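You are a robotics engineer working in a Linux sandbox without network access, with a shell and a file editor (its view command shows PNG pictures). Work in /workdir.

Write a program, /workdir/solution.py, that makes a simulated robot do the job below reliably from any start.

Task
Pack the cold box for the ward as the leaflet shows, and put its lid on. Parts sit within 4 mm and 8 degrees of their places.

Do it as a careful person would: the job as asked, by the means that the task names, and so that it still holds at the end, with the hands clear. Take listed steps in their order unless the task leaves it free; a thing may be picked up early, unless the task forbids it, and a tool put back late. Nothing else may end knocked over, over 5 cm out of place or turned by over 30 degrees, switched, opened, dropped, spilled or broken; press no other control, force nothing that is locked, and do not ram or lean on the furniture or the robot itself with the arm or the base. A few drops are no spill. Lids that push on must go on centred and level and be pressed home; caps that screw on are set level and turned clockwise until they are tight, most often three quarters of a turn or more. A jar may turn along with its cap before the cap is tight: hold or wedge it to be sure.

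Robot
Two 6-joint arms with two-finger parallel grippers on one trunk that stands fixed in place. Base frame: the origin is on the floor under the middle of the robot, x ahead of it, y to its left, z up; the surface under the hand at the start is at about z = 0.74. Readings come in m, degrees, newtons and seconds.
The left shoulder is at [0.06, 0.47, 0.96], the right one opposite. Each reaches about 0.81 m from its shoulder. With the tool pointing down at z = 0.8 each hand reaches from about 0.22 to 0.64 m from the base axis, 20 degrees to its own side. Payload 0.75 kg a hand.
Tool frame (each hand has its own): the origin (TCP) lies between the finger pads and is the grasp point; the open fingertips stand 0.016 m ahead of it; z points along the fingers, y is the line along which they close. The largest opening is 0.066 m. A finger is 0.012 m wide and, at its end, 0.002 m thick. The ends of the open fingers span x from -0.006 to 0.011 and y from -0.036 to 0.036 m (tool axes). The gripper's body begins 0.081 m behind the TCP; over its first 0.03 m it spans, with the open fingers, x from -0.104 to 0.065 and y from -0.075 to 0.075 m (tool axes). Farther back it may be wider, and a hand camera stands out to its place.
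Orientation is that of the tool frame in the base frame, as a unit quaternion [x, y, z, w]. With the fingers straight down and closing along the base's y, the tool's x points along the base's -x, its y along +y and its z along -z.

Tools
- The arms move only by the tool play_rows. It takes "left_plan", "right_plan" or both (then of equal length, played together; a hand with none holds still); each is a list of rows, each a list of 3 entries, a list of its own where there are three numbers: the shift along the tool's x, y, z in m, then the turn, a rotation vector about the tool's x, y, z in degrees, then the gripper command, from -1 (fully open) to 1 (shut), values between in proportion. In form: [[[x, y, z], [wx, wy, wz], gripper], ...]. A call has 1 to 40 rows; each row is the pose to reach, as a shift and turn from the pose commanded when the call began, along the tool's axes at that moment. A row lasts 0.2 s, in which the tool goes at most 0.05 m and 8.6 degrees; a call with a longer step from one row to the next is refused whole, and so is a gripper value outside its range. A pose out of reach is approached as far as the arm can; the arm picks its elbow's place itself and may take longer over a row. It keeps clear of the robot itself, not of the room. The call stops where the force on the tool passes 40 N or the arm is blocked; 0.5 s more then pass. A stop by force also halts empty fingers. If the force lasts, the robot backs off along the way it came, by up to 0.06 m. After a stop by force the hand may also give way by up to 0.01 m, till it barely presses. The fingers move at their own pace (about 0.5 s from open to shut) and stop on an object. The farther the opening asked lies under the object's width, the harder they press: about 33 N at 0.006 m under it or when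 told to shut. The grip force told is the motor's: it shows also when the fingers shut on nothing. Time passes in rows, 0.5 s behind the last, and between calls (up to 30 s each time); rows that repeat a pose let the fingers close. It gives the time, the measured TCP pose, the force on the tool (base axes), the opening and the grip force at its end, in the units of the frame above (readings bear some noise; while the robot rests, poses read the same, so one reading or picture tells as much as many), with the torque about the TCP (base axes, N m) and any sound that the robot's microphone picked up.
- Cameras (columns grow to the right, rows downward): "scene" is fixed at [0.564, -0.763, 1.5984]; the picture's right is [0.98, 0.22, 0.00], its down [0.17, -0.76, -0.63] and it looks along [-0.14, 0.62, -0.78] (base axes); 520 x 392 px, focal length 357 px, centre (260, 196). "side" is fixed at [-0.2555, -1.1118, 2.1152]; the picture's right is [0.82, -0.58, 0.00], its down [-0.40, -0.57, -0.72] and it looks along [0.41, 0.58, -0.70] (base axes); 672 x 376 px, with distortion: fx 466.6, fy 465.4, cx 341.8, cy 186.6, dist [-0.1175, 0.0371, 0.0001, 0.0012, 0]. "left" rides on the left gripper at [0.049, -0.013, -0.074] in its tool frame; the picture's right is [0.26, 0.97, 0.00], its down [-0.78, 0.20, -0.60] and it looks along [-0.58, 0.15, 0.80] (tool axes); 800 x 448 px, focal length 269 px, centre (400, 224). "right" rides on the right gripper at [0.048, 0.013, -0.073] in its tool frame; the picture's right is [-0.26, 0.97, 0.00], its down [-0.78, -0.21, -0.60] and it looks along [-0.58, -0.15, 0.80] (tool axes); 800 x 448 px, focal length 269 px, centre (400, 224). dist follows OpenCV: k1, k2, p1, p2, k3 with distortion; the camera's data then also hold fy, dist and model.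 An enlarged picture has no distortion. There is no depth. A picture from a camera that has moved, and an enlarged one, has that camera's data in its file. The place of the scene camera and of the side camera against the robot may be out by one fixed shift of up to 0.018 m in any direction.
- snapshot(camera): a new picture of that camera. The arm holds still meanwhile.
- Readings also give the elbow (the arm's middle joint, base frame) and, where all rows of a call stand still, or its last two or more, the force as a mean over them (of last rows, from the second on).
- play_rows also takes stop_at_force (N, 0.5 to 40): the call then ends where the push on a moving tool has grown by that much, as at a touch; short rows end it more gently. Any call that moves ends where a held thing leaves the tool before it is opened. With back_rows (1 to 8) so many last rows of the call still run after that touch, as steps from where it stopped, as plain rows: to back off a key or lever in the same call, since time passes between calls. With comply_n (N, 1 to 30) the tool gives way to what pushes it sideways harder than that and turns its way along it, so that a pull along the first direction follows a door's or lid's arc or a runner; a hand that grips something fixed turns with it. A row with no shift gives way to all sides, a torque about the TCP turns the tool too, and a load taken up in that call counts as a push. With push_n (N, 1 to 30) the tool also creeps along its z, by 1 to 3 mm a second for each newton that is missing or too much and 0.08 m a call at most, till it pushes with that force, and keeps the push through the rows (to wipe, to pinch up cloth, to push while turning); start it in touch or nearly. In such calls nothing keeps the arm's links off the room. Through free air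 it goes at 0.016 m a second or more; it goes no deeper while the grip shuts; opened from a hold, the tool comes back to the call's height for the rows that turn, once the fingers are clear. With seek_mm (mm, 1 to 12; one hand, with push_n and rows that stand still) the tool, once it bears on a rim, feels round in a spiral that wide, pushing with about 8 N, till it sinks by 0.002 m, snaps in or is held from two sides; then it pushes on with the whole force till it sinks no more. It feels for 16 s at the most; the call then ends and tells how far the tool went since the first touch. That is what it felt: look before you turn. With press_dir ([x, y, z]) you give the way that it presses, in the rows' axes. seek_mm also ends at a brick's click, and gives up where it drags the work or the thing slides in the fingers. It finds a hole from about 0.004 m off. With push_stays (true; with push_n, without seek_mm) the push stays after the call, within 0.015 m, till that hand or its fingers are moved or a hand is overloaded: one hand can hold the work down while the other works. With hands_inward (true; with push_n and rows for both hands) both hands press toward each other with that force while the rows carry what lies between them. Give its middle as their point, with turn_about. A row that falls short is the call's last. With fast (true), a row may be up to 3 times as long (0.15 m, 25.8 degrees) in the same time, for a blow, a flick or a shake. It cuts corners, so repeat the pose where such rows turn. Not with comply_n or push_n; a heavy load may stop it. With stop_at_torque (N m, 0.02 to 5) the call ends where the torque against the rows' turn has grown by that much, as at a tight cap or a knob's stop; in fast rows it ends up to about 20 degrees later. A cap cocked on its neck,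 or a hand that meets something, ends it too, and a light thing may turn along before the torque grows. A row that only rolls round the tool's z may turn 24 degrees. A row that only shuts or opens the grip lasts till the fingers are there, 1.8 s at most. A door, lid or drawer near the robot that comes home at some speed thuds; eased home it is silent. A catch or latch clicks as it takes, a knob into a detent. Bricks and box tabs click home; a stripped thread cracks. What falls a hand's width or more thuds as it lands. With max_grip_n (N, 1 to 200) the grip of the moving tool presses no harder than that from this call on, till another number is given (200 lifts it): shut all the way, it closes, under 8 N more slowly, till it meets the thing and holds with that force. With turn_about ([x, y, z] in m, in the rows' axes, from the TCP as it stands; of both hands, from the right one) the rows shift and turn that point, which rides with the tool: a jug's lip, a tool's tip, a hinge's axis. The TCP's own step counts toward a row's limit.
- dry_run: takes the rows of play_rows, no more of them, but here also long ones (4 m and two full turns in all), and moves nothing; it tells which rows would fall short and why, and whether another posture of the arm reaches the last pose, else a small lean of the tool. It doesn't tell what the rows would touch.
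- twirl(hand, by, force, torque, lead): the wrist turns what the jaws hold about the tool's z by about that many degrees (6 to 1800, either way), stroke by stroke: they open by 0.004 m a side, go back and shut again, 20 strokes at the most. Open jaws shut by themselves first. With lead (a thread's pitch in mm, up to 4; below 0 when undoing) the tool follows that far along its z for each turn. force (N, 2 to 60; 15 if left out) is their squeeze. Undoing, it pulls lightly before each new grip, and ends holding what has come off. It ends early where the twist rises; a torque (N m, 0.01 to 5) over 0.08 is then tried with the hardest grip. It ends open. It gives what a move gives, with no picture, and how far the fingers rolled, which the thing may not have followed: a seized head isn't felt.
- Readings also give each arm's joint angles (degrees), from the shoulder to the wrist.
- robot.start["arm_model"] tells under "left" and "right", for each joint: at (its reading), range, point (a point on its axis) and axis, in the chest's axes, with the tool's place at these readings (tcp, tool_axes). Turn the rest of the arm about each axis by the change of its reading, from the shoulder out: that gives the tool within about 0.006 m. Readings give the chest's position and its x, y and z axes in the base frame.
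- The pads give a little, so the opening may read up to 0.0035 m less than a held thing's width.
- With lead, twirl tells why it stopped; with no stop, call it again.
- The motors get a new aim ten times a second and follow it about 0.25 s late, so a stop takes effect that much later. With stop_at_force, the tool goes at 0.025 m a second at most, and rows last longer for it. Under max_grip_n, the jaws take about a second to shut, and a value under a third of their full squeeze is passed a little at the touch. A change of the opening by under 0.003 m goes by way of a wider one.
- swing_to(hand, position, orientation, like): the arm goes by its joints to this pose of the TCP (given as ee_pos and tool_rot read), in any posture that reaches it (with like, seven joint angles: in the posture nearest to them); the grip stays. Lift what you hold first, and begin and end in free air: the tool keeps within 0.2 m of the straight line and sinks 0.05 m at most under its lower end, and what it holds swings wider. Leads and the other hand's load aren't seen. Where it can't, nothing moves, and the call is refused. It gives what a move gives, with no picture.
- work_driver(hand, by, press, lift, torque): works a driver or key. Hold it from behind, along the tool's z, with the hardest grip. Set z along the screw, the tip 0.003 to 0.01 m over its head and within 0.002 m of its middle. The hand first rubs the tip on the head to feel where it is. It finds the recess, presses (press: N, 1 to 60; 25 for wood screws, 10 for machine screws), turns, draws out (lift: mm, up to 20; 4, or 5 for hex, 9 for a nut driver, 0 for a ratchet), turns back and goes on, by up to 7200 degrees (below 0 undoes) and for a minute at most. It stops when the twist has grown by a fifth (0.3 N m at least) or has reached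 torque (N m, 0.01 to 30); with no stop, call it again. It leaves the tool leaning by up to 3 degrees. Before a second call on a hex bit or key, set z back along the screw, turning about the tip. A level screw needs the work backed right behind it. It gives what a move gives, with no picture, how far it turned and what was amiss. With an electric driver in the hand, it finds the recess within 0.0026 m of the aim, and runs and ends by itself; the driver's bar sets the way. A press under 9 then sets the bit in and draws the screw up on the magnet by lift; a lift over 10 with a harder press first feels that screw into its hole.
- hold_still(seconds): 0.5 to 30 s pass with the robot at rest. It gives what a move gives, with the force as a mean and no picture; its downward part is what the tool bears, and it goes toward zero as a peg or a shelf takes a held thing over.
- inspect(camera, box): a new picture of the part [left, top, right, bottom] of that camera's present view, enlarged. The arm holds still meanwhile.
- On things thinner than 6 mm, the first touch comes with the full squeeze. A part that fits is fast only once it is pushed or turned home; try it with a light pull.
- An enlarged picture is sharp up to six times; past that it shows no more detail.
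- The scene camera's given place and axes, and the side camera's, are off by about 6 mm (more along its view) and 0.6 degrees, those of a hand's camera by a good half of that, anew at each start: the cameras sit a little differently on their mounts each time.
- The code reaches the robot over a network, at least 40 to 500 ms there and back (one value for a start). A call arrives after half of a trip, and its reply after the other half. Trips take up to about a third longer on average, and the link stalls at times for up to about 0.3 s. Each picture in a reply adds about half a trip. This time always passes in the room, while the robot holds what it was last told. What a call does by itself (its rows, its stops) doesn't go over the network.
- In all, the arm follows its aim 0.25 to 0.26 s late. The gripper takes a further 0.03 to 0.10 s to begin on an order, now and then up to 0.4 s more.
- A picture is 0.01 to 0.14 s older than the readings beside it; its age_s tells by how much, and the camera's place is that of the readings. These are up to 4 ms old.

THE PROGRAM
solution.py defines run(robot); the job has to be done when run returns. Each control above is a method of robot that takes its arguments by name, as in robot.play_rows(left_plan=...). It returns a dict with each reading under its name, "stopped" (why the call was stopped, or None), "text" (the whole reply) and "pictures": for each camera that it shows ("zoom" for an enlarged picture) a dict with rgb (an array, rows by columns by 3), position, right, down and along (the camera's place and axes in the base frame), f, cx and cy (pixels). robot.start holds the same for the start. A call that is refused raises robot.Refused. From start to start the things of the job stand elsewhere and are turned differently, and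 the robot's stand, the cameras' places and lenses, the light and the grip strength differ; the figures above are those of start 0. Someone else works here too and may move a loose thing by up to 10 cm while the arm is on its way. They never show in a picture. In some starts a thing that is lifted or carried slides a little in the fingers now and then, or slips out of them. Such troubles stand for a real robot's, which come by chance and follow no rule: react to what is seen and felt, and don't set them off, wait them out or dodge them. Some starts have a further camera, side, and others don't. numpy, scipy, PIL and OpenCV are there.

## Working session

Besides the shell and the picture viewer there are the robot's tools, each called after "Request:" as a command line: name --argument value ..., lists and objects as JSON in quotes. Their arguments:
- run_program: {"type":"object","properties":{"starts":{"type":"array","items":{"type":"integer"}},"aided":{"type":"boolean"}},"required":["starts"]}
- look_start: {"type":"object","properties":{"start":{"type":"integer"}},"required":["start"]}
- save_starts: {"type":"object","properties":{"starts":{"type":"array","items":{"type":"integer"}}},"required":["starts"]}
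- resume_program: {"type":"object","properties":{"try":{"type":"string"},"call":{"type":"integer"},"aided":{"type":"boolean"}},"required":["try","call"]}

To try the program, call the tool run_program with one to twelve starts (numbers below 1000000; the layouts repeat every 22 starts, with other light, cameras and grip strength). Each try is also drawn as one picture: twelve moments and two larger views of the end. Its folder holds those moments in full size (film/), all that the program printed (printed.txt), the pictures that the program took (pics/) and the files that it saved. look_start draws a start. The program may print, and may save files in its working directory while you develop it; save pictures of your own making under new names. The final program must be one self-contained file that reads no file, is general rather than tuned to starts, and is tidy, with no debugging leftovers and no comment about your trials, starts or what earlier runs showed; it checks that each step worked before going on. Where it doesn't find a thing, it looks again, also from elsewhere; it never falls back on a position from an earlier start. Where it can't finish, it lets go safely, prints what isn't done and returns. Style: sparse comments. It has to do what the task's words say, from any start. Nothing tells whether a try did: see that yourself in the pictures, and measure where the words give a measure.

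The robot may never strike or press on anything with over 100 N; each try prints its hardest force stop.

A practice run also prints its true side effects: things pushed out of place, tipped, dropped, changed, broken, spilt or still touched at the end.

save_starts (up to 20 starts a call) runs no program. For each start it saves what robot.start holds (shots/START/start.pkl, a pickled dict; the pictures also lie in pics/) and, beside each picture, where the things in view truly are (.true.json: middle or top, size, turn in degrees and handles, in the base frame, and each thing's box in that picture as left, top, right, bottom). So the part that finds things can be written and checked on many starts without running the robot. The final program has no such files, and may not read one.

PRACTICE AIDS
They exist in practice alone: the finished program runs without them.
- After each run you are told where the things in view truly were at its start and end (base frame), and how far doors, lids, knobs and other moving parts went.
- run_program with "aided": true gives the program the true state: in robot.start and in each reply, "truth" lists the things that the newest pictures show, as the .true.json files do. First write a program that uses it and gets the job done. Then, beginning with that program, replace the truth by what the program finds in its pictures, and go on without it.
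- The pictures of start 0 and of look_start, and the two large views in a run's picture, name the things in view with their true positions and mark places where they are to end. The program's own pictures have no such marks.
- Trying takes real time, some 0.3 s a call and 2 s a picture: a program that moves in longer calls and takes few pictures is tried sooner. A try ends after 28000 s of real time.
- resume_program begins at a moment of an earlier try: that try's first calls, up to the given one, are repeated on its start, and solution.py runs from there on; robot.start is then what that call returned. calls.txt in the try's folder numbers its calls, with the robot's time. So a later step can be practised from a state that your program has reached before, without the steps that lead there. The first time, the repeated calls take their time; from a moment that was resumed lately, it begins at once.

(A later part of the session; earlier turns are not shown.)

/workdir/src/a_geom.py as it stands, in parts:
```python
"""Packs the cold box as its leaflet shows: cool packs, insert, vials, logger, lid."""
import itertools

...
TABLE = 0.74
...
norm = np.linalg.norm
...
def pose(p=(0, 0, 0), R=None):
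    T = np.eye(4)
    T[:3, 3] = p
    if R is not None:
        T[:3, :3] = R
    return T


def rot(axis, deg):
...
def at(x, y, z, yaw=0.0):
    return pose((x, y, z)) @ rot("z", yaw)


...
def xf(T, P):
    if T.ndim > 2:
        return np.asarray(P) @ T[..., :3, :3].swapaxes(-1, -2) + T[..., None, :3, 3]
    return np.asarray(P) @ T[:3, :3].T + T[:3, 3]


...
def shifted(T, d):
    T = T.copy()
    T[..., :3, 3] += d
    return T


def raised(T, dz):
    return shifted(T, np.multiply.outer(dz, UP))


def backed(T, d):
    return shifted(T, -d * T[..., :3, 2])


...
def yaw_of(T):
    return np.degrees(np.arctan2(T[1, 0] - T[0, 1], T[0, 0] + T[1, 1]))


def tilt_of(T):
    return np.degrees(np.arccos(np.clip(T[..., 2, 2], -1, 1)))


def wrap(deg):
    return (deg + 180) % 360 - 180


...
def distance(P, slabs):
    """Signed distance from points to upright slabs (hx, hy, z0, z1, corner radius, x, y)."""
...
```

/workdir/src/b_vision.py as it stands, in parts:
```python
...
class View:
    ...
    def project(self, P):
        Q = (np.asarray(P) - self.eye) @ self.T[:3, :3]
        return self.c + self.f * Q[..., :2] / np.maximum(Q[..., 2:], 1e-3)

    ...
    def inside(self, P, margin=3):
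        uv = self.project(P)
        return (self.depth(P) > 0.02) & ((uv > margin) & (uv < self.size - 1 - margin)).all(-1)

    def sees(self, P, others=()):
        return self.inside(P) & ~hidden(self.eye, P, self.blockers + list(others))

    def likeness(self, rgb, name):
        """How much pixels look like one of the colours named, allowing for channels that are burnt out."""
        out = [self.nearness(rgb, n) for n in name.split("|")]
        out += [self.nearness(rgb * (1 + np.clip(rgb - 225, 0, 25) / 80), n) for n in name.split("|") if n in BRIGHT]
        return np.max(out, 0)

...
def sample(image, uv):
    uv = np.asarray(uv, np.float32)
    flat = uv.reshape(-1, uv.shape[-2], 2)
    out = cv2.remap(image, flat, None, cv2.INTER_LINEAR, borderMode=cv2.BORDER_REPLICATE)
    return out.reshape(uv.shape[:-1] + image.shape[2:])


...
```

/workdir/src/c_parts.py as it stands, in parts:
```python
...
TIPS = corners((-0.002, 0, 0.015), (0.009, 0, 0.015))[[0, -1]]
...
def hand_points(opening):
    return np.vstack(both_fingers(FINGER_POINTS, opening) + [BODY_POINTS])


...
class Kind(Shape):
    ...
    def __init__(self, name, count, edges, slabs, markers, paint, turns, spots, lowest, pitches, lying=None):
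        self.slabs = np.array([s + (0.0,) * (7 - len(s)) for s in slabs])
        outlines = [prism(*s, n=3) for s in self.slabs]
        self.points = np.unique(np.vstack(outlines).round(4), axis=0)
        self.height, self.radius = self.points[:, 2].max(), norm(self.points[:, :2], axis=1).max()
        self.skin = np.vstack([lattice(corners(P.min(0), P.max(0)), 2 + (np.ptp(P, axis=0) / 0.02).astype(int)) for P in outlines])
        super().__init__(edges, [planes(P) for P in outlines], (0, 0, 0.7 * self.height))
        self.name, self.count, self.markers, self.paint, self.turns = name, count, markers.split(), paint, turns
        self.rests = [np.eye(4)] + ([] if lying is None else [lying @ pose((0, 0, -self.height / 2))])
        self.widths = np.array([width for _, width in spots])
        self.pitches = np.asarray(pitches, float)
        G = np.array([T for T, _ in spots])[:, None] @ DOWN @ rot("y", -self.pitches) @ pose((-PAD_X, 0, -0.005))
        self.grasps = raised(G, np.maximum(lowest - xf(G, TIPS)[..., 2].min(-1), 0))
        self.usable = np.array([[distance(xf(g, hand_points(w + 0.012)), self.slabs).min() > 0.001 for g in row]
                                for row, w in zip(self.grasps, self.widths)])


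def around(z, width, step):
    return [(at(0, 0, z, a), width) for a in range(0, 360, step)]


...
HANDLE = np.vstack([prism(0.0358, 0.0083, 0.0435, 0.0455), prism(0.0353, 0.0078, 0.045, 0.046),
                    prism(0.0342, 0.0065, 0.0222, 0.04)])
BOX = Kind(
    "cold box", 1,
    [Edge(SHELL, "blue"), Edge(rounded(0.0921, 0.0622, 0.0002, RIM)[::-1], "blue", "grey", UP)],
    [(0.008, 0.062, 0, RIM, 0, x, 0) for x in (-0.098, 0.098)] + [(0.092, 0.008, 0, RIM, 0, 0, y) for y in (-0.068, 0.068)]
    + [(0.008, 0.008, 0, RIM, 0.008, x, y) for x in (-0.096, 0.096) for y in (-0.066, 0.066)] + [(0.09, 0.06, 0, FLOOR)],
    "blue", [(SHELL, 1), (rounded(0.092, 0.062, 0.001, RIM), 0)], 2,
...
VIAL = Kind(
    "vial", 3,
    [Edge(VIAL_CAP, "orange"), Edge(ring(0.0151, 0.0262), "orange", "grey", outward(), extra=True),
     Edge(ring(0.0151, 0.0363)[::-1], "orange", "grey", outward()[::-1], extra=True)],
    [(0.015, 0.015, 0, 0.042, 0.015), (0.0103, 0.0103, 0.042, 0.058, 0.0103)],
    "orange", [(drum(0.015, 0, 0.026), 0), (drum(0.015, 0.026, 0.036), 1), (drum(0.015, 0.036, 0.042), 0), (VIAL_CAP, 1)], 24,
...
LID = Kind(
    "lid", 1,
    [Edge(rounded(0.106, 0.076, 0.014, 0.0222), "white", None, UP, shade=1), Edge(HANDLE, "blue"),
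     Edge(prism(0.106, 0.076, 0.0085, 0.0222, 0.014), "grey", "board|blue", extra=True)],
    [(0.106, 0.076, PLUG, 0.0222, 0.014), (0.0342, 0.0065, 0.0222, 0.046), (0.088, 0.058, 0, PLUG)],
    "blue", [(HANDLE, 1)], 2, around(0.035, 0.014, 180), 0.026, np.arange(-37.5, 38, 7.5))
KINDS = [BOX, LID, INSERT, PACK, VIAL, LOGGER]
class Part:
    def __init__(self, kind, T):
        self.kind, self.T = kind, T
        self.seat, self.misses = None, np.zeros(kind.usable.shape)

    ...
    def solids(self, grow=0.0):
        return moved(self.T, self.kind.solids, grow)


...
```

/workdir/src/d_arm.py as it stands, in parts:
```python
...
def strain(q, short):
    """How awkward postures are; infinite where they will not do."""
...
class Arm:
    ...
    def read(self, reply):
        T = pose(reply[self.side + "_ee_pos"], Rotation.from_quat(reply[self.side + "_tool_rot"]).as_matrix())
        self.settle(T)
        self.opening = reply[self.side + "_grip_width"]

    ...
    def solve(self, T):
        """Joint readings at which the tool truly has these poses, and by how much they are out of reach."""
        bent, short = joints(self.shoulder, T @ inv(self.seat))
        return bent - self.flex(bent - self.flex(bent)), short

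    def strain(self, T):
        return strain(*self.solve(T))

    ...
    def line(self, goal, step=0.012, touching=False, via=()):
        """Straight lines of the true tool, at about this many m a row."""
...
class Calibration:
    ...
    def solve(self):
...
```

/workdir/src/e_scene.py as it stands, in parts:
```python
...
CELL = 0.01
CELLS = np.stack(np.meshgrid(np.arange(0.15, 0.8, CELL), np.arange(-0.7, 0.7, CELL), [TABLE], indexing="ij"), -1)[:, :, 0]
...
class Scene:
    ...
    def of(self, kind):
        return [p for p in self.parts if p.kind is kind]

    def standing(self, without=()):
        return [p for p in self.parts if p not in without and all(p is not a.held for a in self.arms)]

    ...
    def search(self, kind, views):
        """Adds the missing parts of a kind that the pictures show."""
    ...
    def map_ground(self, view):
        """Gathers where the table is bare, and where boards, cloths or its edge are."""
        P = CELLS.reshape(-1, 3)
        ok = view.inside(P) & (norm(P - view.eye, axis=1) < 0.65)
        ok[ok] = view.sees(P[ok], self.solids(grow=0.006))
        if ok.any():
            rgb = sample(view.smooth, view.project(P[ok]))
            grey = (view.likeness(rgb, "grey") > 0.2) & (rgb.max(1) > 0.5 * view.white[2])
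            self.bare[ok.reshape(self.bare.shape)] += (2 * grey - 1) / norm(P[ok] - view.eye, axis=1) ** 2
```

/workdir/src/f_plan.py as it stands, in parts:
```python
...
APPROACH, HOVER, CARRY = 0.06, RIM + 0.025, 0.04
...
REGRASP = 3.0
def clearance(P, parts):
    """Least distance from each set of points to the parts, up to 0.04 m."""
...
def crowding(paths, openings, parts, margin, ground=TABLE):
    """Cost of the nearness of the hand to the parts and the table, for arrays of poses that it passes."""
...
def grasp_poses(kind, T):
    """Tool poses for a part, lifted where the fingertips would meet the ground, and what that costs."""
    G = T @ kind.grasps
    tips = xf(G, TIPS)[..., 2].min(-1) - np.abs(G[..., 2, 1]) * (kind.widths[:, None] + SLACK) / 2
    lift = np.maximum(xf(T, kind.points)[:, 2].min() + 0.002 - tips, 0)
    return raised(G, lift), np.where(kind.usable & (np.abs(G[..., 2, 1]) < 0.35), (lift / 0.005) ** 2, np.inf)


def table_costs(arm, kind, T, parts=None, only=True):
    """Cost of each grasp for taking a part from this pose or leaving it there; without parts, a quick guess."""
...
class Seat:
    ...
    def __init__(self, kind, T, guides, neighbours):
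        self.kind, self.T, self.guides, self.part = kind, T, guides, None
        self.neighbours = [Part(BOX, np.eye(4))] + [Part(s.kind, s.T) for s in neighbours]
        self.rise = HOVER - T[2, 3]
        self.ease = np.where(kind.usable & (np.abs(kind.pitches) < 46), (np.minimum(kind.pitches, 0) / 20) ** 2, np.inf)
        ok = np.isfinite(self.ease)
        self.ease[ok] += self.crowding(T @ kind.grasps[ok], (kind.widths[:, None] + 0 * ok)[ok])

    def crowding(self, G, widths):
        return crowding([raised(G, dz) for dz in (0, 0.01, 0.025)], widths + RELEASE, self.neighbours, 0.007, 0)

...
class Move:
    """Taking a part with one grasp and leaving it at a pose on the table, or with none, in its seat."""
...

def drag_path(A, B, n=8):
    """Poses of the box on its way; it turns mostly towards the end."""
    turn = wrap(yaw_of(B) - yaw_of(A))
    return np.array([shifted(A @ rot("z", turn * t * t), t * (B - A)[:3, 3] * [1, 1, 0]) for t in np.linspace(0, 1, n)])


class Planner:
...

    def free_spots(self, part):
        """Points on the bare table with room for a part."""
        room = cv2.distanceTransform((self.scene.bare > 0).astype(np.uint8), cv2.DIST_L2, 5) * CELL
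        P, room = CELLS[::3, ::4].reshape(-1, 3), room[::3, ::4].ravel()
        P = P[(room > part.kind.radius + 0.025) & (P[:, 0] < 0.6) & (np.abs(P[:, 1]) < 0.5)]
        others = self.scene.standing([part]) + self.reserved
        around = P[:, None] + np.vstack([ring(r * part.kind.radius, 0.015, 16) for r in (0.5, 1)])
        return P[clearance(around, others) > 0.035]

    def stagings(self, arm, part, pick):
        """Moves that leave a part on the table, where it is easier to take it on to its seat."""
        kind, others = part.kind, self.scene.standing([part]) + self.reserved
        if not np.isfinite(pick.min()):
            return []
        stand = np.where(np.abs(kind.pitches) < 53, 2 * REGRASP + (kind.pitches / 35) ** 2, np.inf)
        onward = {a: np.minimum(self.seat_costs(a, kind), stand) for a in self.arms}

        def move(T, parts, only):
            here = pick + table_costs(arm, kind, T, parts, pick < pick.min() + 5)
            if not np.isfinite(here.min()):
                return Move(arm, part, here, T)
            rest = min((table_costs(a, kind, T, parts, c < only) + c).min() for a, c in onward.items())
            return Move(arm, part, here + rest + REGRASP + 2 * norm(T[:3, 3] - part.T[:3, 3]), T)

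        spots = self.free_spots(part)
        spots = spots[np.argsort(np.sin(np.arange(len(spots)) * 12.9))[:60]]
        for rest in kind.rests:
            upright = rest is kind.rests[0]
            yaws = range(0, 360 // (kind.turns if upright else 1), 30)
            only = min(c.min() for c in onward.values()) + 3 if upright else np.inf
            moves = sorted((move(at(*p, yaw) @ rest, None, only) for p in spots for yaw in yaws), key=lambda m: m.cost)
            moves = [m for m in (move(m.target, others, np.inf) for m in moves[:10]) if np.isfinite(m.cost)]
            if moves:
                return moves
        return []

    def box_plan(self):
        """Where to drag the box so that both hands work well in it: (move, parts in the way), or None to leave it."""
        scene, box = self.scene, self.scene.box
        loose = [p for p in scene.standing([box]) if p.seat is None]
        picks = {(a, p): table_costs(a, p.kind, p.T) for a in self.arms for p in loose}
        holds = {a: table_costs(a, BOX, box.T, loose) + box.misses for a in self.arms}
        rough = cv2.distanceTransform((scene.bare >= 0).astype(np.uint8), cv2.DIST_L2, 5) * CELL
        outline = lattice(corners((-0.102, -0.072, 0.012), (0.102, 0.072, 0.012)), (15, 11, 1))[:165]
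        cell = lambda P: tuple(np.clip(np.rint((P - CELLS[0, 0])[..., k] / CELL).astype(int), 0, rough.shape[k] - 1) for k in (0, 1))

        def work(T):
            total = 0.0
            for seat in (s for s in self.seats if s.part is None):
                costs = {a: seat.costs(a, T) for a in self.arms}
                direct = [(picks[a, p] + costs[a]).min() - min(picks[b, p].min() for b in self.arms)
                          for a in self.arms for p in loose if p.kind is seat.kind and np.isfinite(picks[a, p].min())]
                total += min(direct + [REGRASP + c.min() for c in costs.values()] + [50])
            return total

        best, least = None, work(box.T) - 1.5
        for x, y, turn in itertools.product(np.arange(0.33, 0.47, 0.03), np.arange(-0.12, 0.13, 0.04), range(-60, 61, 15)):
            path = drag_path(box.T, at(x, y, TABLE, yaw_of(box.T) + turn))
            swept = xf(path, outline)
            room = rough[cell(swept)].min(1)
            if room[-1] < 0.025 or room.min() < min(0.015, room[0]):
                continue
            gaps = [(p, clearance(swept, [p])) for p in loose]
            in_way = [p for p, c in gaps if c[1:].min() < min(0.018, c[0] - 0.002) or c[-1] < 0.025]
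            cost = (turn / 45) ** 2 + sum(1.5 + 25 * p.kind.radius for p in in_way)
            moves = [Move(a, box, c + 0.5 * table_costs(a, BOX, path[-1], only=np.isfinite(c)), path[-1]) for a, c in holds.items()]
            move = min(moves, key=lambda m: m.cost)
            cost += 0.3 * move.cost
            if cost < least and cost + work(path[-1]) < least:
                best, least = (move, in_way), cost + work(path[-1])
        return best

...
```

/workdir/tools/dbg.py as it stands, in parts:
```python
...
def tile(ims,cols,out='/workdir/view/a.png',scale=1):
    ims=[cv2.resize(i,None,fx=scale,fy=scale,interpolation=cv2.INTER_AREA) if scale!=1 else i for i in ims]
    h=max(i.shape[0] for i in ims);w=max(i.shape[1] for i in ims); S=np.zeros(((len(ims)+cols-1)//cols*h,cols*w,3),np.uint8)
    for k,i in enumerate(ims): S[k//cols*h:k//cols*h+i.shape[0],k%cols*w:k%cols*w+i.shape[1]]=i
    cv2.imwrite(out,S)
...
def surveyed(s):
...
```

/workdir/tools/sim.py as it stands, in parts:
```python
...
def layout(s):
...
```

```bash
cd /workdir && cat > tools/t16.py <<'E'
exec(open('/workdir/tools/dbg.py').read())
ims=[]
for s in (3,4,7,11,16,17):
    L,views,S=surveyed(s)
    for k in KINDS[1:]: S.search(k,views)
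    X=np.stack(np.meshgrid(np.arange(.8,.1,-.0025),np.arange(.7,-.7,-.0025),[TABLE],indexing='ij'),-1)[:,:,0]; P=X.reshape(-1,3); acc=np.zeros((len(P),3)); w=np.zeros(len(P))+1e-9
    for v in views:
        S.map_ground(v); ok=v.inside(P); ok[ok]=v.sees(P[ok],S.solids()); uv=v.project(P[ok]).round().astype(int); k=norm(P[ok]-v.eye,axis=1)**-8
        acc[ok]+=v.rgb[uv[:,1],uv[:,0]]*k[:,None]*170/v.white[2]; w[ok]+=k
    im=np.clip(acc/w[:,None],0,255).reshape(X.shape).astype('u1')[...,::-1].copy()
    g=np.dstack([cv2.resize(np.clip(128+S.bare*16,0,255).astype('u1')[::-1,::-1],(560,260),interpolation=0)]*3)
    for x in(.2,.25,.3):
        for i in (im,g): cv2.line(i,(0,int((.8-x)/.0025)),(600,int((.8-x)/.0025)),(0,0,255))
    ims+=[im,g]
tile(ims,2,scale=.9)
a=cv2.imread('view/a.png'); h=a.shape[0]//2; cv2.imwrite('view/a.png',np.hstack([a[:h],a[h:2*h]]))
E
python3 tools/t16.py
```

```text
(no output)
```

View /workdir/view/a.png

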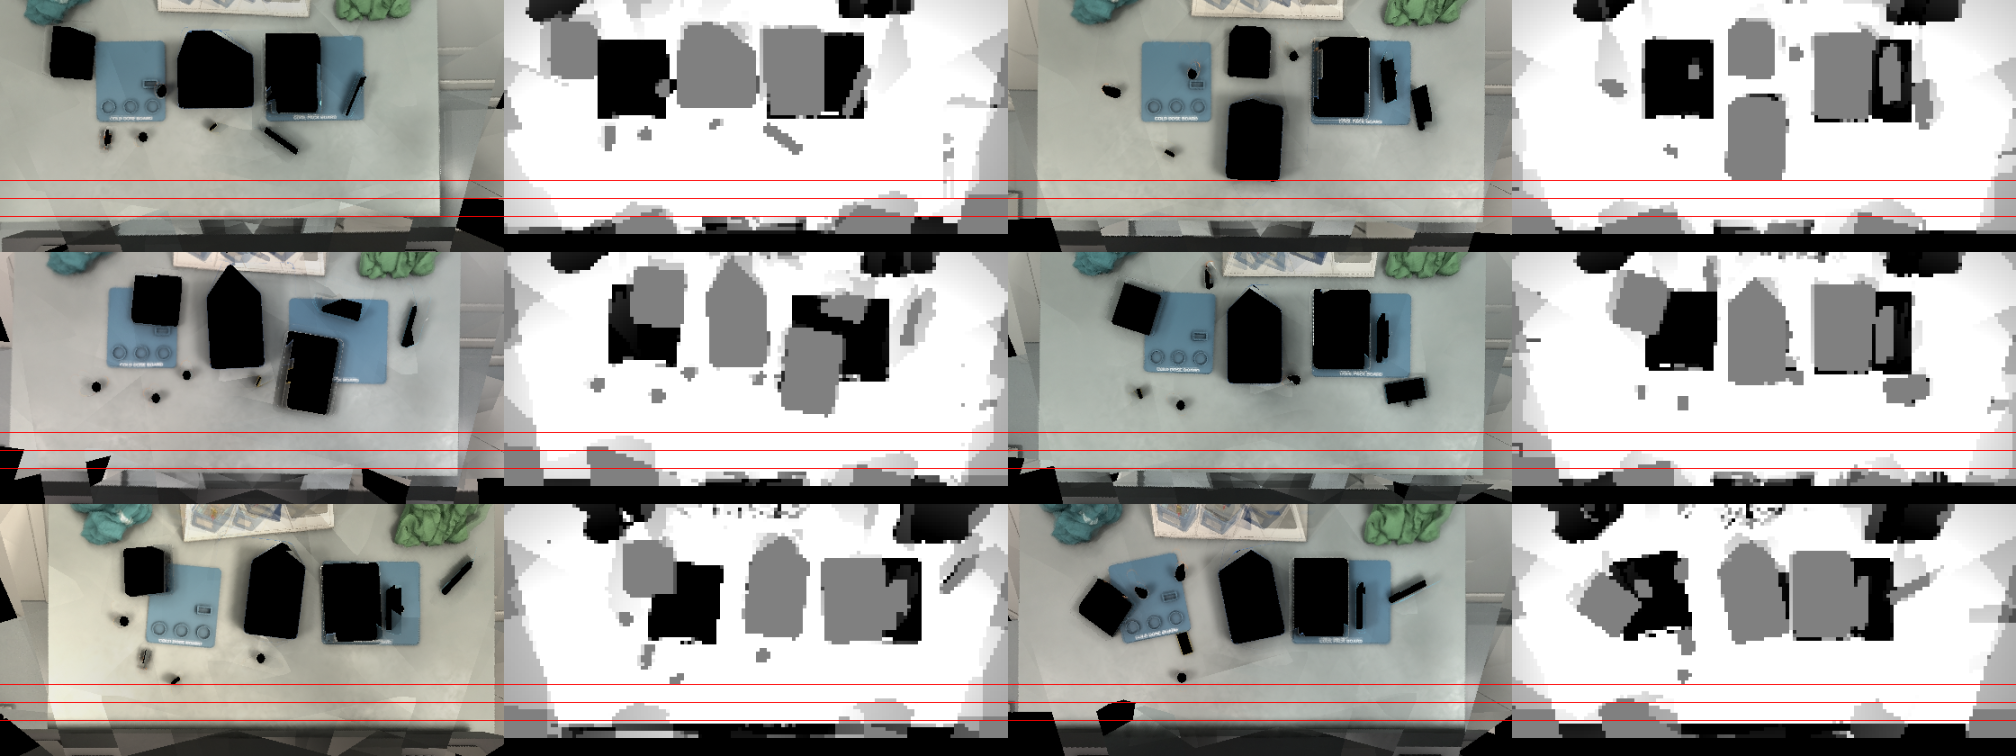

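```bash
cd /workdir && python3 - <<'E'
s=open('/workdir/src/e_scene.py').read()
old=s[s.index("        ok[ok] = view.sees(P[ok], self.solids(grow=0.006))"):]
s=s.replace(old,'''        ok[ok] = view.sees(P[ok], self.solids(grow=0.008))
        if ok.any():
            rgb = sample(view.smooth, view.project(P[ok]))
            taken = (view.likeness(rgb, "board") > 0.15) | (P[ok, 0] < 0.25) & (rgb.max(1) < 0.45 * view.white[2])
            self.bare[ok.reshape(self.bare.shape)] += (1 - 2.5 * taken) / norm(P[ok] - view.eye, axis=1) ** 2
''').replace("and where boards, cloths or its edge are","and where the boards and its near edge are")
open('/workdir/src/e_scene.py','w').write(s)
s=open('/workdir/src/f_plan.py').read()
s=s.replace("(P[:, 0] < 0.6) & (np.abs(P[:, 1]) < 0.5)]","(np.abs(P[:, 0] - 0.41) < 0.18 - part.kind.radius / 2) & (np.abs(P[:, 1]) < 0.49 - part.kind.radius)]")
old=s[s.index("        def move(T, parts, only):"):s.index("    def box_plan")]
new='''        def move(T, parts, after):
            cost = pick + table_costs(arm, kind, T, parts, pick < pick.min() + 6)
            rest = after(T, parts) if np.isfinite(cost.min()) else 0
            return Move(arm, part, cost + rest + REGRASP + 2 * norm(T[:3, 3] - part.T[:3, 3]), T)

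        def after(T, parts):
            return min((table_costs(a, kind, T, parts, c < np.inf) + c).min() for a, c in onward.items())

        spots = self.free_spots(part)
        spots = spots[np.argsort(np.sin(np.arange(len(spots)) * 12.9))[:50]]
        for rest in kind.rests:
            moves, period = [], 360 // (kind.turns if rest is kind.rests[0] else 1)
            for p in spots:
                known = functools.cache(lambda yaw: after(at(*p, yaw) @ rest, None))
                moves += [move(at(*p, yaw) @ rest, None, lambda *_: known(yaw % period)) for yaw in range(0, 360, 30)]
            moves = [move(m.target, others, after) for m in sorted(moves, key=lambda m: m.cost)[:12]]
            if any(np.isfinite(m.cost) for m in moves):
                return moves
        return []

'''
s=s.replace(old,new)
open('/workdir/src/f_plan.py','w').write(s)
s=open('/workdir/src/a_geom.py').read()
s=s.replace("import itertools","import functools\nimport itertools")
open('/workdir/src/a_geom.py','w').write(s)
E
python3 tools/sim.py 3 16; python3 - <<'E'
import sys; sys.argv=['']; __name__='x'
exec(open('/workdir/tools/sim.py').read())
S=layout(16); v=[p for p in S.of(VIAL) if tilt_of(p.T)>45][0]; a=S.arms[0]; print(v.T)
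G,c=grasp_poses(VIAL,v.T); q,short=a.solve(G); q2,s2=a.solve(raised(G,CARRY))
for i,j in zip(*np.nonzero(np.isfinite(c)&(short<.02)&(tilt_of(G)>115))): print(i,VIAL.pitches[j],'tilt',round(180-tilt_of(G[i,j])),short[i,j].round(3),s2[i,j].round(3),q[i,j].round(),strain(q[i,j],0),crowding([G[i,j][None]],np.array([.054]),S.standing([v]),.012))
E
```

```text
[('cool pack', 9, np.float64(0.65)), ('cool pack', 9, np.float64(0.65)), ('vial insert', 210, np.float64(0.0)), ('vial', 10, np.float64(0.95)), ('vial', 10, np.float64(0.95)), ('vial', 10, np.float64(0.95)), ('logger', 9, np.float64(0.0)), ('lid', 22, np.float64(0.0))] 1.4649238586425781
3 n=9 15s aside loggerL p-15 c4.8>(0.36,0.34) | boxL p7 c0.2>(0.33,0.12) yaw -90>-105 | packL p22 c2.5 | packR p0 c5.8>(0.33,-0.10) | packL p22 c2.3 | insertL p7 c0.7 | vialL p0 c1.1 | vialL p7 c1.4 | vialL p-97 c14.0>(0.39,0.39 lying) | vialL p-45 c10.3>(0.39,0.42) | vialL p7 c1.8 | loggerL p0 c0.2 | lidR p30 c1.9
16 n=9 7s boxL p15 c0.4>(0.33,0.00) yaw 1>16 | packR p-7 c1.6 | packR p82 c20.4>(0.27,-0.40 lying) | packR p52 c11.2>(0.36,-0.22) | packR p22 c2.5 | insertL p7 c1.5 | vialL p0 c1.0 | vialR p0 c1.3 | vialL p-135 cinf | FAIL | loggerL p7 c0.6 | lidR p7 c0.2
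[[ 0.     -0.0523  0.9986  0.698 ]
 [ 0.      0.9986  0.0523  0.1505]
 [-1.      0.      0.      0.755 ]
 [ 0.      0.      0.      1.    ]]
11 -135.0 tilt 47 0.001 0.0 [-29.  78.  24.  23.  34. 128.] 3.7412684083903374 [inf]
11 -127.5 tilt 40 0.014 0.012 [-27.  77.  24.  12.  40. 138.] 3.4124327509759764 [inf]
23 127.5 tilt 40 0.017 0.016 [-27.  76.  24.  11.  41. -41.] 2.9706525307081146 [1.5625]
23 135.0 tilt 47 0.003 0.001 [-28.  78.  24.  22.  34. -51.] 3.3666080470301902 [inf]
```

```bash
cd /workdir && python3 - <<'E'
s=open('/workdir/src/c_parts.py').read()
s=s.replace('''        self.grasps = raised(G, np.maximum(lowest - xf(G, TIPS)[..., 2].min(-1), 0))
''','''        self.grasps = raised(G, np.maximum(lowest - xf(G, TIPS)[..., 2].min(-1), 0) - 0.02 * (np.abs(self.pitches) > 110))
''')
open('/workdir/src/c_parts.py','w').write(s)
E
(python3 tools/sim.py 0 1 2 3 4 5 6 7 8 9 10 > /tmp/s1.txt 2>&1 &  python3 tools/sim.py 11 12 13 14 15 16 17 18 19 20 21 > /tmp/s2.txt 2>&1; wait; grep -hv "^\[" /tmp/s1.txt /tmp/s2.txt | sed 's/insert/ins/g; s/logger/log/g')
```

```text
0 n=9 5s boxR p0 c0.1>(0.33,0.00) yaw -177>168 | packR p-7 c1.7 | packR p-7 c2.4 | insL p7 c0.2 | vialL p0 c1.1 | vialL p7 c1.1 | vialL p15 c1.5 | logL p15 c1.8 | lidR p0 c0.2
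1 n=9 4s boxR p0 c0.1>(0.33,-0.04) yaw -173>172 | packR p-7 c1.5 | packR p-7 c1.9 | insL p7 c0.4 | vialL p7 c1.4 | vialL p0 c1.9 | vialL p15 c2.7 | logL p7 c1.0 | lidR p0 c0.2
2 n=9 30s aside vialR p0 c4.6>(0.36,-0.14) | aside logL p-15 c4.4>(0.33,0.22) | boxL p0 c0.1>(0.33,0.04) yaw -89>-104 | packR p-7 c1.4 | packR p30 c4.7 | insL p0 c0.1 | vialL p-7 c1.2 | vialR p7 c1.4 | vialL p15 c1.6 | logL p0 c0.2 | lidR p7 c0.2
3 n=9 17s aside logL p-15 c4.8>(0.36,0.34) | boxL p7 c0.2>(0.33,0.12) yaw -90>-105 | packL p22 c2.5 | packR p0 c5.8>(0.33,-0.10) | packL p22 c2.3 | insL p7 c0.7 | vialL p0 c1.1 | vialL p7 c1.4 | vialL p-97 c14.0>(0.39,0.39 lying) | vialL p-45 c10.3>(0.39,0.42) | vialL p7 c1.8 | logL p0 c0.2 | lidR p30 c1.9
4 n=9 9s aside logL p-15 c5.3>(0.33,0.18) | boxL p15 c0.6>(0.33,0.04) yaw -176>-161 | packR p-7 c1.6 | packR p30 c3.5 | insL p15 c1.7 | vialL p0 c1.0 | vialL p7 c1.4 | vialL p7 c1.5 | logL p0 c0.0 | lidR p7 c0.5
5 n=9 33s aside vialL p0 c4.4>(0.39,0.30) | aside logL p15 c4.8>(0.24,-0.06) | boxL p0 c0.3>(0.33,0.08) yaw -95>-110 | packR p-7 c2.0 | packR p15 c8.0>(0.33,-0.14) | packL p30 c3.5 | insL p7 c0.3 | vialL p0 c1.0 | vialL p7 c1.5 | vialL p-90 c13.6>(0.44,0.43 lying) | vialL p-45 c9.4>(0.45,0.46) | vialL p7 c1.5 | logL p0 c0.1 | lidR p22 c1.1
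6 n=9 10s boxL p0 c0.1>(0.33,0.08) yaw -178>-148 | packL p22 c2.2 | packR p-7 c3.4 | insL p15 c1.2 | vialL p0 c1.0 | vialL p60 c13.4>(0.42,0.26) | vialL p7 c1.3 | vialL p30 c7.0>(0.57,0.18) | vialL p7 c1.1 | logL p7 c1.6 | lidR p22 c1.2
7 n=9 36s aside vialR p0 c4.4>(0.33,-0.18) | boxR p7 c0.1>(0.33,0.00) yaw 173>158 | packR p-7 c1.8 | packR p-7 c2.0 | insL p7 c0.4 | vialR p0 c1.0 | vialL p0 c1.1 | vialL p-97 c13.6>(0.47,0.31 lying) | vialL p-45 c10.0>(0.45,0.38) | vialL p7 c1.9 | logL p0 c0.5 | lidR p0 c0.3
8 n=9 14s aside packR p0 c4.5>(0.30,-0.22) | boxR p7 c0.1>(0.33,0.00) yaw 87>72 | packR p-7 c1.3 | packR p15 c4.7 | insL p0 c0.5 | vialL p0 c1.1 | vialL p15 c1.4 | vialL p-22 c4.8 | logL p0 c0.4 | lidR p0 c0.0
9 n=9 5s boxL p15 c0.5>(0.33,0.00) yaw -179>-149 | packR p-7 c1.3 | packR p22 c1.7 | insL p15 c0.9 | vialL p0 c1.0 | vialL p7 c1.1 | vialL p7 c1.1 | logL p0 c0.2 | lidL p-37 cinf | FAIL
10 n=9 6s boxL p0 c0.1>(0.33,0.00) yaw -2>13 | packR p-7 c1.4 | packR p22 c2.2 | insL p0 c0.4 | vialL p0 c1.0 | vialL p7 c1.1 | vialL p15 c3.3 | logL p45 c11.6>(0.48,0.14) | logL p7 c0.6 | lidR p7 c0.6
11 n=9 10s boxL p0 c0.0>(0.33,0.00) yaw -3>27 | packR p-7 c1.6 | packR p22 c2.3 | insL p-45 c11.6>(0.36,0.38) | insL p0 c0.2 | vialL p0 c1.0 | vialL p15 c1.3 | vialR p37 c9.7>(0.39,-0.14) | vialR p7 c1.7 | logL p7 c0.5 | lidR p7 c0.2
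12 n=9 14s packR p0 c5.7>(0.27,0.02) | packL p-7 c1.7 | packR p0 c7.7>(0.27,0.02) | packL p22 c4.0 | insL p7 c0.9 | vialL p0 c1.0 | vialL p7 c2.1 | vialL p15 c2.5 | logL p0 c0.7 | lidL p-37 c11.6
13 n=9 26s aside vialL p0 c4.4>(0.36,0.22) | aside logL p0 c3.8>(0.24,0.18) | boxL p0 c0.1>(0.33,0.04) yaw -90>-105 | packR p-7 c1.5 | packR p30 c3.8 | insL p0 c0.2 | vialL p0 c1.1 | vialL p-7 c1.7 | vialL p15 c1.8 | logL p0 c0.1 | lidR p7 c0.2
14 n=9 20s aside vialL p-7 c4.6>(0.24,0.26) | boxL p0 c0.1>(0.33,0.08) yaw -91>-91 | packR p-7 c2.2 | packR p7 c6.5>(0.27,-0.14) | packL p22 c2.7 | insL p0 c0.0 | vialL p0 c1.1 | vialL p-7 c1.6 | vialL p-7 c1.9 | logL p22 c3.4 | lidR p15 c1.1
15 n=9 36s aside vialL p0 c4.4>(0.33,0.14) | boxL p15 c0.6>(0.33,0.00) yaw -2>13 | packR p-7 c1.5 | packR p22 c2.4 | insL p0 c0.5 | vialL p0 c1.0 | vialL p0 c1.0 | vialL p7 c1.2 | logL p7 c1.1 | lidR p0 c0.1
16 n=9 13s boxL p15 c0.4>(0.33,0.00) yaw 1>16 | packR p-7 c1.6 | packR p82 c20.4>(0.27,-0.40 lying) | packR p52 c11.2>(0.36,-0.22) | packR p22 c2.5 | insL p7 c1.5 | vialL p0 c1.0 | vialR p0 c1.3 | vialL p-127 c22.7>(0.54,0.41 lying) | vialL p-45 c9.0>(0.42,0.42) | vialL p0 c1.0 | logL p7 c0.6 | lidR p7 c0.2
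17 n=9 6s boxL p15 c0.3>(0.33,0.00) yaw -168>-153 | packR p-7 c1.3 | packR p22 c2.3 | insL p0 c0.0 | vialL p0 c1.0 | vialL p7 c1.1 | vialL p7 c1.6 | logL p-52 c12.0>(0.39,0.42) | logL p0 c0.1 | lidR p0 c0.1
18 n=9 9s aside logR p0 c3.6>(0.36,-0.14) | boxL p0 c0.1>(0.33,0.04) yaw -90>-105 | packR p-7 c1.4 | packR p30 c3.8 | insL p0 c0.1 | vialL p0 c1.1 | vialL p7 c1.3 | vialL p7 c1.8 | logR p0 c0.3 | lidR p7 c0.2
19 n=9 32s aside vialL p0 c4.3>(0.42,0.18) | aside packR p0 c4.6>(0.36,-0.22) | boxL p22 c1.4>(0.33,0.00) yaw -90>-105 | packR p-7 c1.3 | packR p22 c1.9 | insL p15 c0.4 | vialL p0 c1.1 | vialL p7 c1.5 | vialL p30 c7.5>(0.54,0.06) | vialL p15 c2.1 | logL p0 c0.4 | lidR p7 c0.1
20 n=9 10s boxL p0 c0.0>(0.33,0.08) yaw -165>-135 | packR p-7 c2.3 | packR p37 c5.6 | insL p0 c0.1 | vialL p0 c1.0 | vialL p7 c1.8 | vialL p30 c6.5>(0.57,0.18) | vialL p7 c1.1 | logL p37 c8.0>(0.48,0.22) | logL p0 c0.0 | lidR p22 c1.1
21 n=9 7s boxL p0 c0.1>(0.33,0.04) yaw 173>-142 | packR p-7 c1.4 | packR p30 c4.1 | insL p0 c0.2 | vialL p-7 c1.2 | vialL p15 c5.1 | vialL p30 c7.0>(0.54,0.14) | vialL p7 c1.1 | logL p22 c4.7>(0.54,0.14) | logL p7 c0.1 | lidR p22 c1.1
```

```bash
cd /workdir && python3 - <<'E'
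import sys; sys.argv=['']; __name__='x'
exec(open('/workdir/tools/sim.py').read())
for s,k,side in((9,LID,1),(12,BOX,0),(12,BOX,1)):
    S=layout(s); v=S.of(k)[0]; a=S.arms[side]; print(s,v.T[:3,3],yaw_of(v.T))
    G,c=grasp_poses(k,v.T); q,short=a.solve(G); q2,s2=a.solve(raised(G,CARRY)); q3,s3=a.solve(backed(G,APPROACH))
    ok=np.isfinite(c)&(short<.01)
    for i,j in list(zip(*np.nonzero(ok)))[:14]: print(i,k.pitches[j],short[i,j].round(3),s2[i,j].round(3),s3[i,j].round(3),q[i,j].round(),strain(q[i,j],0).round(1),crowding([G[i,j][None]],np.array([.04]),S.standing([v]),.012))
print(BOX.usable.astype(int))
E
```

```text
9 [ 0.651 -0.264  0.746] -85.0
0 -37.5 0.006 0.006 0.006 [ 8. 74. 24. 38. 82. 87.] 3.4 [0.]
0 -30.0 0.007 0.008 0.007 [10. 72. 24. 30. 82. 91.] 3.3 [0.]
0 -22.5 0.009 0.011 0.01 [12. 71. 24. 23. 82. 94.] 3.2 [0.]
1 22.5 0.01 0.012 0.011 [ 12.  71.  24.  23.  82. -85.] 3.2 [0.]
1 30.0 0.007 0.009 0.008 [ 10.  72.  24.  30.  82. -89.] 3.3 [0.]
1 37.5 0.006 0.006 0.006 [  8.  73.  24.  38.  82. -92.] 3.4 [0.]
12 [0.547 0.161 0.74 ] -95.0
0 -30.0 0.0 0.0 0.0 [-42.  51.  59.  24.  90.  49.] 0.2 [0.]
0 -22.5 0.0 0.0 0.0 [-40.  47.  64.  19.  83.  51.] 0.1 [0.]
0 -15.0 0.0 0.0 0.0 [-37.  43.  69.  13.  76.  54.] 0.1 [0.]
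0 -7.5 0.0 0.0 0.0 [-35.  40.  74.   7.  70.  57.] 0.1 [0.]
0 0.0 0.0 0.0 0.0 [-32.  37.  79.  -0.  64.  63.] 0.1 [0.]
0 7.5 0.0 0.0 0.0 [-29.  35.  83.  -8.  59.  69.] 0.1 [0.]
0 15.0 0.0 0.0 0.0 [-27.  34.  86. -17.  56.  78.] 0.2 [0.]
0 22.5 0.0 0.0 0.0 [-24.  33.  89. -27.  53.  87.] 0.3 [0.]
0 30.0 0.0 0.0 0.0 [-21.  33.  91. -37.  53.  97.] 0.5 [0.]
1 -30.0 0.0 0.0 0.0 [-20.  33.  92. -37.  52. -82.] 0.5 [0.]
1 -22.5 0.0 0.0 0.0 [-23.  33.  90. -27.  53. -92.] 0.4 [0.]
1 -15.0 0.0 0.0 0.0 [ -26.   34.   87.  -17.   55. -102.] 0.3 [0.]
1 -7.5 0.0 0.0 0.0 [ -29.   35.   83.   -8.   59. -110.] 0.3 [0.]
1 0.0 0.0 0.0 0.0 [ -32.   37.   80.    0.   64. -117.] 0.3 [0.]
12 [0.547 0.161 0.74 ] -95.0
[[1 1 1 1 1 1 1 1 1]
 [1 1 1 1 1 1 1 1 1]
 [1 1 1 1 1 1 1 1 1]
 [1 1 1 1 1 1 1 1 1]
 [1 1 1 1 1 1 1 1 1]
 [1 1 1 1 1 1 1 1 1]
 [1 1 1 1 1 1 1 1 1]
 [1 1 1 1 1 1 1 1 1]
 [1 1 1 1 1 1 1 1 1]
 [1 1 1 1 1 1 1 1 1]
 [1 1 1 1 1 1 1 1 1]
 [1 1 1 1 1 1 1 1 1]
 [1 1 1 1 1 1 1 1 1]
 [1 1 1 1 1 1 1 1 1]
 [1 1 1 1 1 1 1 1 1]
 [1 1 1 1 1 1 1 1 1]]
```

```bash
cd /workdir && python3 - <<'E'
s=open('/workdir/src/c_parts.py').read()
s=s.replace('''    "blue", [(HANDLE, 1)], 2, around(0.035, 0.014, 180), 0.026,''','''    "blue", [(HANDLE, 1)], 2, [(T @ rot("x", a), w) for T, w in around(0.035, 0.014, 180) for a in (0, -7, 7, -14, 14)], 0.026,''')
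s=s.replace('''        self.usable = np.array([[distance(xf(g, hand_points(w + 0.012)), self.slabs).min() > 0.001 for g in row]
                                for row, w in zip(self.grasps, self.widths)])''','''        usable = [[distance(xf(g, hand_points(w + 0.012)), self.slabs).min() > 0.001 for g in row]
                  for row, w in zip(self.grasps, self.widths)]
        self.effort = np.where(usable, (G[..., 2, 1] / 0.09) ** 2, np.inf)''')
s=s.replace("np.zeros(kind.usable.shape)","np.zeros(kind.effort.shape)")
open('/workdir/src/c_parts.py','w').write(s)
s=open('/workdir/src/f_plan.py').read()
s=s.replace("np.where(kind.usable & (np.abs(G[..., 2, 1]) < 0.35), (lift / 0.005) ** 2, np.inf)","np.where(np.abs(G[..., 2, 1]) < 0.35, kind.effort + (lift / 0.005) ** 2, np.inf)")
s=s.replace('''        self.ease = np.where(kind.usable & (np.abs(kind.pitches) < 46), (np.minimum(kind.pitches, 0) / 20) ** 2, np.inf)''','''        self.ease = np.where(np.abs(kind.pitches) < 46, kind.effort + (np.minimum(kind.pitches, 0) / 20) ** 2, np.inf)''')
s=s.replace('''    """Poses of the box on its way; it turns mostly towards the end."""
    turn = wrap(yaw_of(B) - yaw_of(A))
    return np.array([shifted(A @ rot("z", turn * t * t), t * (B - A)[:3, 3] * [1, 1, 0]) for t in np.linspace(0, 1, n)])''','''    """Poses of the box on its way: first towards the robot, then sideways and round."""
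    turn, way = wrap(yaw_of(B) - yaw_of(A)), (B - A)[:3, 3]
    return np.array([shifted(A @ rot("z", turn * t ** 3), way * [t * (2 - t), t ** 3, 0]) for t in np.linspace(0, 1, n)])''').replace("def drag_path(A, B, n=8)","def drag_path(A, B, n=10)")
s=s.replace("np.arange(0.33, 0.47, 0.03), np.arange(-0.12, 0.13, 0.04)","np.arange(0.3, 0.43, 0.03), np.arange(-0.16, 0.17, 0.04)")
open('/workdir/src/f_plan.py','w').write(s)
E
(python3 tools/sim.py 2 3 4 5 8 9 > /tmp/s1.txt 2>&1 &  python3 tools/sim.py  12 14 19 20 21 > /tmp/s2.txt 2>&1; wait; grep -hv "^\[" /tmp/s1.txt /tmp/s2.txt | sed 's/insert/ins/g; s/logger/log/g')
```

```text
2 n=9 29s aside vialR p0 c4.6>(0.33,-0.18) | aside logL p-15 c4.4>(0.36,0.22) | boxL p0 c0.1>(0.30,0.00) yaw -89>-104 | packR p-7 c1.4 | packR p22 c1.8 | insL p0 c0.0 | vialL p-7 c1.2 | vialL p15 c1.4 | vialR p0 c1.6 | logL p0 c0.2 | lidR p0 c0.1
3 n=9 13s aside logL p-15 c4.8>(0.36,0.34) | boxL p7 c0.2>(0.33,0.08) yaw -90>-120 | packR p-7 c1.9 | packL p22 c2.9 | insL p7 c0.6 | vialL p0 c1.0 | vialL p7 c1.4 | vialL p-97 c14.0>(0.39,0.39 lying) | vialL p-45 c10.3>(0.39,0.42) | vialL p7 c1.7 | logL p0 c0.2 | lidR p22 c1.1
4 n=9 10s aside logL p-15 c5.3>(0.33,0.18) | boxL p15 c0.6>(0.33,0.04) yaw -176>-161 | packR p-7 c1.6 | packR p30 c3.5 | insL p15 c1.7 | vialL p0 c1.0 | vialL p7 c1.4 | vialL p7 c1.5 | logL p0 c0.0 | lidR p7 c0.5
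5 n=9 27s aside vialL p0 c4.4>(0.42,0.30) | aside logL p7 c5.0>(0.33,0.26) | boxL p0 c0.2>(0.33,0.00) yaw -95>-110 | packR p-7 c1.4 | packR p22 c1.6 | insL p7 c0.3 | vialL p0 c1.1 | vialL p7 c1.5 | vialL p-90 c13.6>(0.44,0.43 lying) | vialL p-45 c9.7>(0.45,0.46) | vialL p7 c1.8 | logL p0 c0.2 | lidR p22 c1.1
8 n=9 15s aside packR p0 c4.5>(0.30,-0.22) | boxL p0 c0.2>(0.30,0.00) yaw 87>87 | packR p-7 c1.3 | packR p-15 c3.5 | insL p0 c0.4 | vialL p0 c1.1 | vialL p7 c1.3 | vialL p-22 c4.7 | logL p0 c0.4 | lidR p0 c0.1
9 n=9 6s boxL p15 c0.5>(0.33,0.00) yaw -179>-149 | packR p-7 c1.3 | packR p22 c1.7 | insL p15 c0.9 | vialL p0 c1.0 | vialL p7 c1.1 | vialL p7 c1.1 | logL p0 c0.2 | lidR p15 c6.7
12 n=9 21s aside vialL p-7 c4.6>(0.36,0.34) | aside logL p-7 c4.0>(0.27,0.30) | CANNOT lid | boxL p0 c0.1>(0.30,0.00) yaw -95>-95 | packR p-7 c1.5 | packR p22 c2.1 | insL p0 c0.2 | vialL p0 c1.2 | vialL p-7 c1.6 | vialL p-7 c1.9 | logL p0 c0.7 | lidR p7 c0.2
14 n=9 19s aside vialL p-7 c4.6>(0.30,0.26) | boxL p0 c0.1>(0.30,0.04) yaw -91>-91 | packR p-7 c1.3 | packR p22 c4.4 | insL p0 c0.1 | vialL p0 c1.2 | vialL p-7 c1.6 | vialL p0 c1.8 | logL p22 c3.4 | lidR p7 c0.3
19 n=9 36s aside vialL p0 c4.3>(0.42,0.18) | aside packR p0 c4.6>(0.36,-0.22) | boxL p22 c1.4>(0.33,0.00) yaw -90>-105 | packR p-7 c1.3 | packR p22 c1.9 | insL p15 c0.4 | vialL p0 c1.1 | vialL p7 c1.5 | vialL p30 c7.5>(0.54,0.06) | vialL p15 c2.1 | logL p0 c0.4 | lidR p7 c0.1
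20 n=9 11s boxL p0 c0.0>(0.33,0.08) yaw -165>-135 | packR p-7 c2.3 | packR p37 c5.6 | insL p0 c0.1 | vialL p0 c1.0 | vialL p7 c1.8 | vialL p30 c6.5>(0.57,0.18) | vialL p7 c1.1 | logL p37 c8.0>(0.48,0.22) | logL p0 c0.0 | lidR p22 c1.1
21 n=9 8s boxL p0 c0.1>(0.33,0.04) yaw 173>-142 | packR p-7 c1.4 | packR p30 c4.1 | insL p0 c0.2 | vialL p-7 c1.2 | vialL p15 c5.1 | vialL p30 c7.0>(0.54,0.14) | vialL p7 c1.1 | logL p22 c4.7>(0.54,0.14) | logL p7 c0.1 | lidR p22 c1.1
```

```bash
cd /workdir && python3 - <<'E'
s=open('/workdir/src/f_plan.py').read()
old=s[s.index("    def free_spots"):s.index("    def stagings")]
s=s.replace(old,'''    def free_spots(self, part, rest):
        """Some points on the bare table, each with the yaws at which a part has room there."""
        room, others = self.scene.room(0), self.scene.standing([part]) + self.reserved
        P, yaws = CELLS[10:42:3, 26:115:4].reshape(-1, 3), np.arange(0, 360, 30)
        for p in P[np.argsort(np.sin(np.arange(len(P)) * 12.9))]:
            W = xf(pose(p) @ rot("z", yaws) @ rest, part.kind.skin)
            ok = (room(W).min(1) > 0.022) & (np.abs(W[..., 1]).max(1) < 0.5)
            if ok.any() and (clearance(W[ok], others) > 0.035).any():
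                yield p, yaws[ok][clearance(W[ok], others) > 0.035]

''')
s=s.replace('''        spots = self.free_spots(part)
        spots = spots[np.argsort(np.sin(np.arange(len(spots)) * 12.9))[:50]]
''','')
s=s.replace("            for p in spots:\n","            for p, yaws in itertools.islice(self.free_spots(part, rest), 45):\n").replace("for yaw in range(0, 360, 30)]\n            moves = [move(m.target","for yaw in yaws]\n            moves = [move(m.target")
s=s.replace('''        rough = cv2.distanceTransform((scene.bare >= 0).astype(np.uint8), cv2.DIST_L2, 5) * CELL
''','''        rough = scene.room(-1e-9)
''')
s=s.replace('''        cell = lambda P: tuple(np.clip(np.rint((P - CELLS[0, 0])[..., k] / CELL).astype(int), 0, rough.shape[k] - 1) for k in (0, 1))
''','').replace("rough[cell(swept)].min(1)","rough(swept).min(1)")
s=s.replace("cost = (turn / 45) ** 2 + sum(1.5 + 25 * p.kind.radius for p in in_way)","cost = (turn / 45) ** 2 + sum(1.5 + 25 * p.kind.radius + 100 * (p in fixed) for p in in_way)").replace("def box_plan(self):","def box_plan(self, fixed=()):")
open('/workdir/src/f_plan.py','w').write(s)
s=open('/workdir/src/e_scene.py').read()
s+='''
    def room(self, least):
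        """A function that tells how far points are from ground not known to be bare."""
        far = cv2.distanceTransform((self.bare > least).astype(np.uint8), cv2.DIST_L2, 5) * CELL

        def lookup(P):
            i = np.clip(np.rint((P - CELLS[0, 0])[..., :2] / CELL).astype(int), 0, np.subtract(far.shape, 1))
            return far[i[..., 0], i[..., 1]]
        return lookup
'''
open('/workdir/src/e_scene.py','w').write(s)
E
(python3 tools/sim.py 5 16 > /tmp/s1.txt 2>&1 &  python3 tools/sim.py  12 11 > /tmp/s2.txt 2>&1; wait; grep -hv "^\[" /tmp/s1.txt /tmp/s2.txt | sed 's/insert/ins/g; s/logger/log/g')
```

```text
5 n=9 23s aside vialL p0 c4.4>(0.40,0.28) | aside logL p7 c5.1>(0.34,0.28) | boxL p0 c0.2>(0.33,0.00) yaw -95>-110 | packR p-7 c1.4 | packR p22 c1.6 | insL p7 c0.3 | vialL p0 c1.1 | vialL p7 c1.5 | vialL p-90 c13.9>(0.37,0.19 lying) | vialL p-45 c9.6>(0.37,0.20) | vialL p7 c1.7 | logL p0 c0.2 | lidR p22 c1.1
16 n=9 11s boxL p15 c0.4>(0.33,0.00) yaw 1>16 | packR p-7 c1.6 | packR p82 c20.3>(0.32,-0.39 lying) | packR p52 c11.3>(0.34,-0.24) | packR p22 c2.6 | insL p7 c1.5 | vialL p0 c1.0 | vialR p0 c1.3 | vialL p-127 c22.9>(0.31,0.43 lying) | vialL p52 c9.6>(0.46,0.44) | vialL p0 c1.0 | logL p7 c0.6 | lidR p7 c0.2
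12 n=9 17s aside vialL p-7 c4.6>(0.25,0.28) | aside logL p0 c3.8>(0.34,0.32) | aside lidR p0 c4.7>(0.37,-0.40) | boxL p0 c0.1>(0.30,0.00) yaw -95>-95 | packR p-7 c1.5 | packR p22 c2.1 | insL p0 c0.2 | vialL p0 c1.2 | vialL p-7 c1.6 | vialL p-7 c1.9 | logL p0 c0.4 | lidR p0 c0.3
11 n=9 10s boxL p0 c0.0>(0.33,0.00) yaw -3>27 | packR p-7 c1.6 | packR p22 c2.3 | insL p-45 c11.6>(0.40,0.40) | insL p0 c0.1 | vialL p0 c1.0 | vialL p15 c1.3 | vialR p37 c9.3>(0.55,-0.08) | vialR p15 c1.8 | logL p7 c0.5 | lidR p7 c0.2
```

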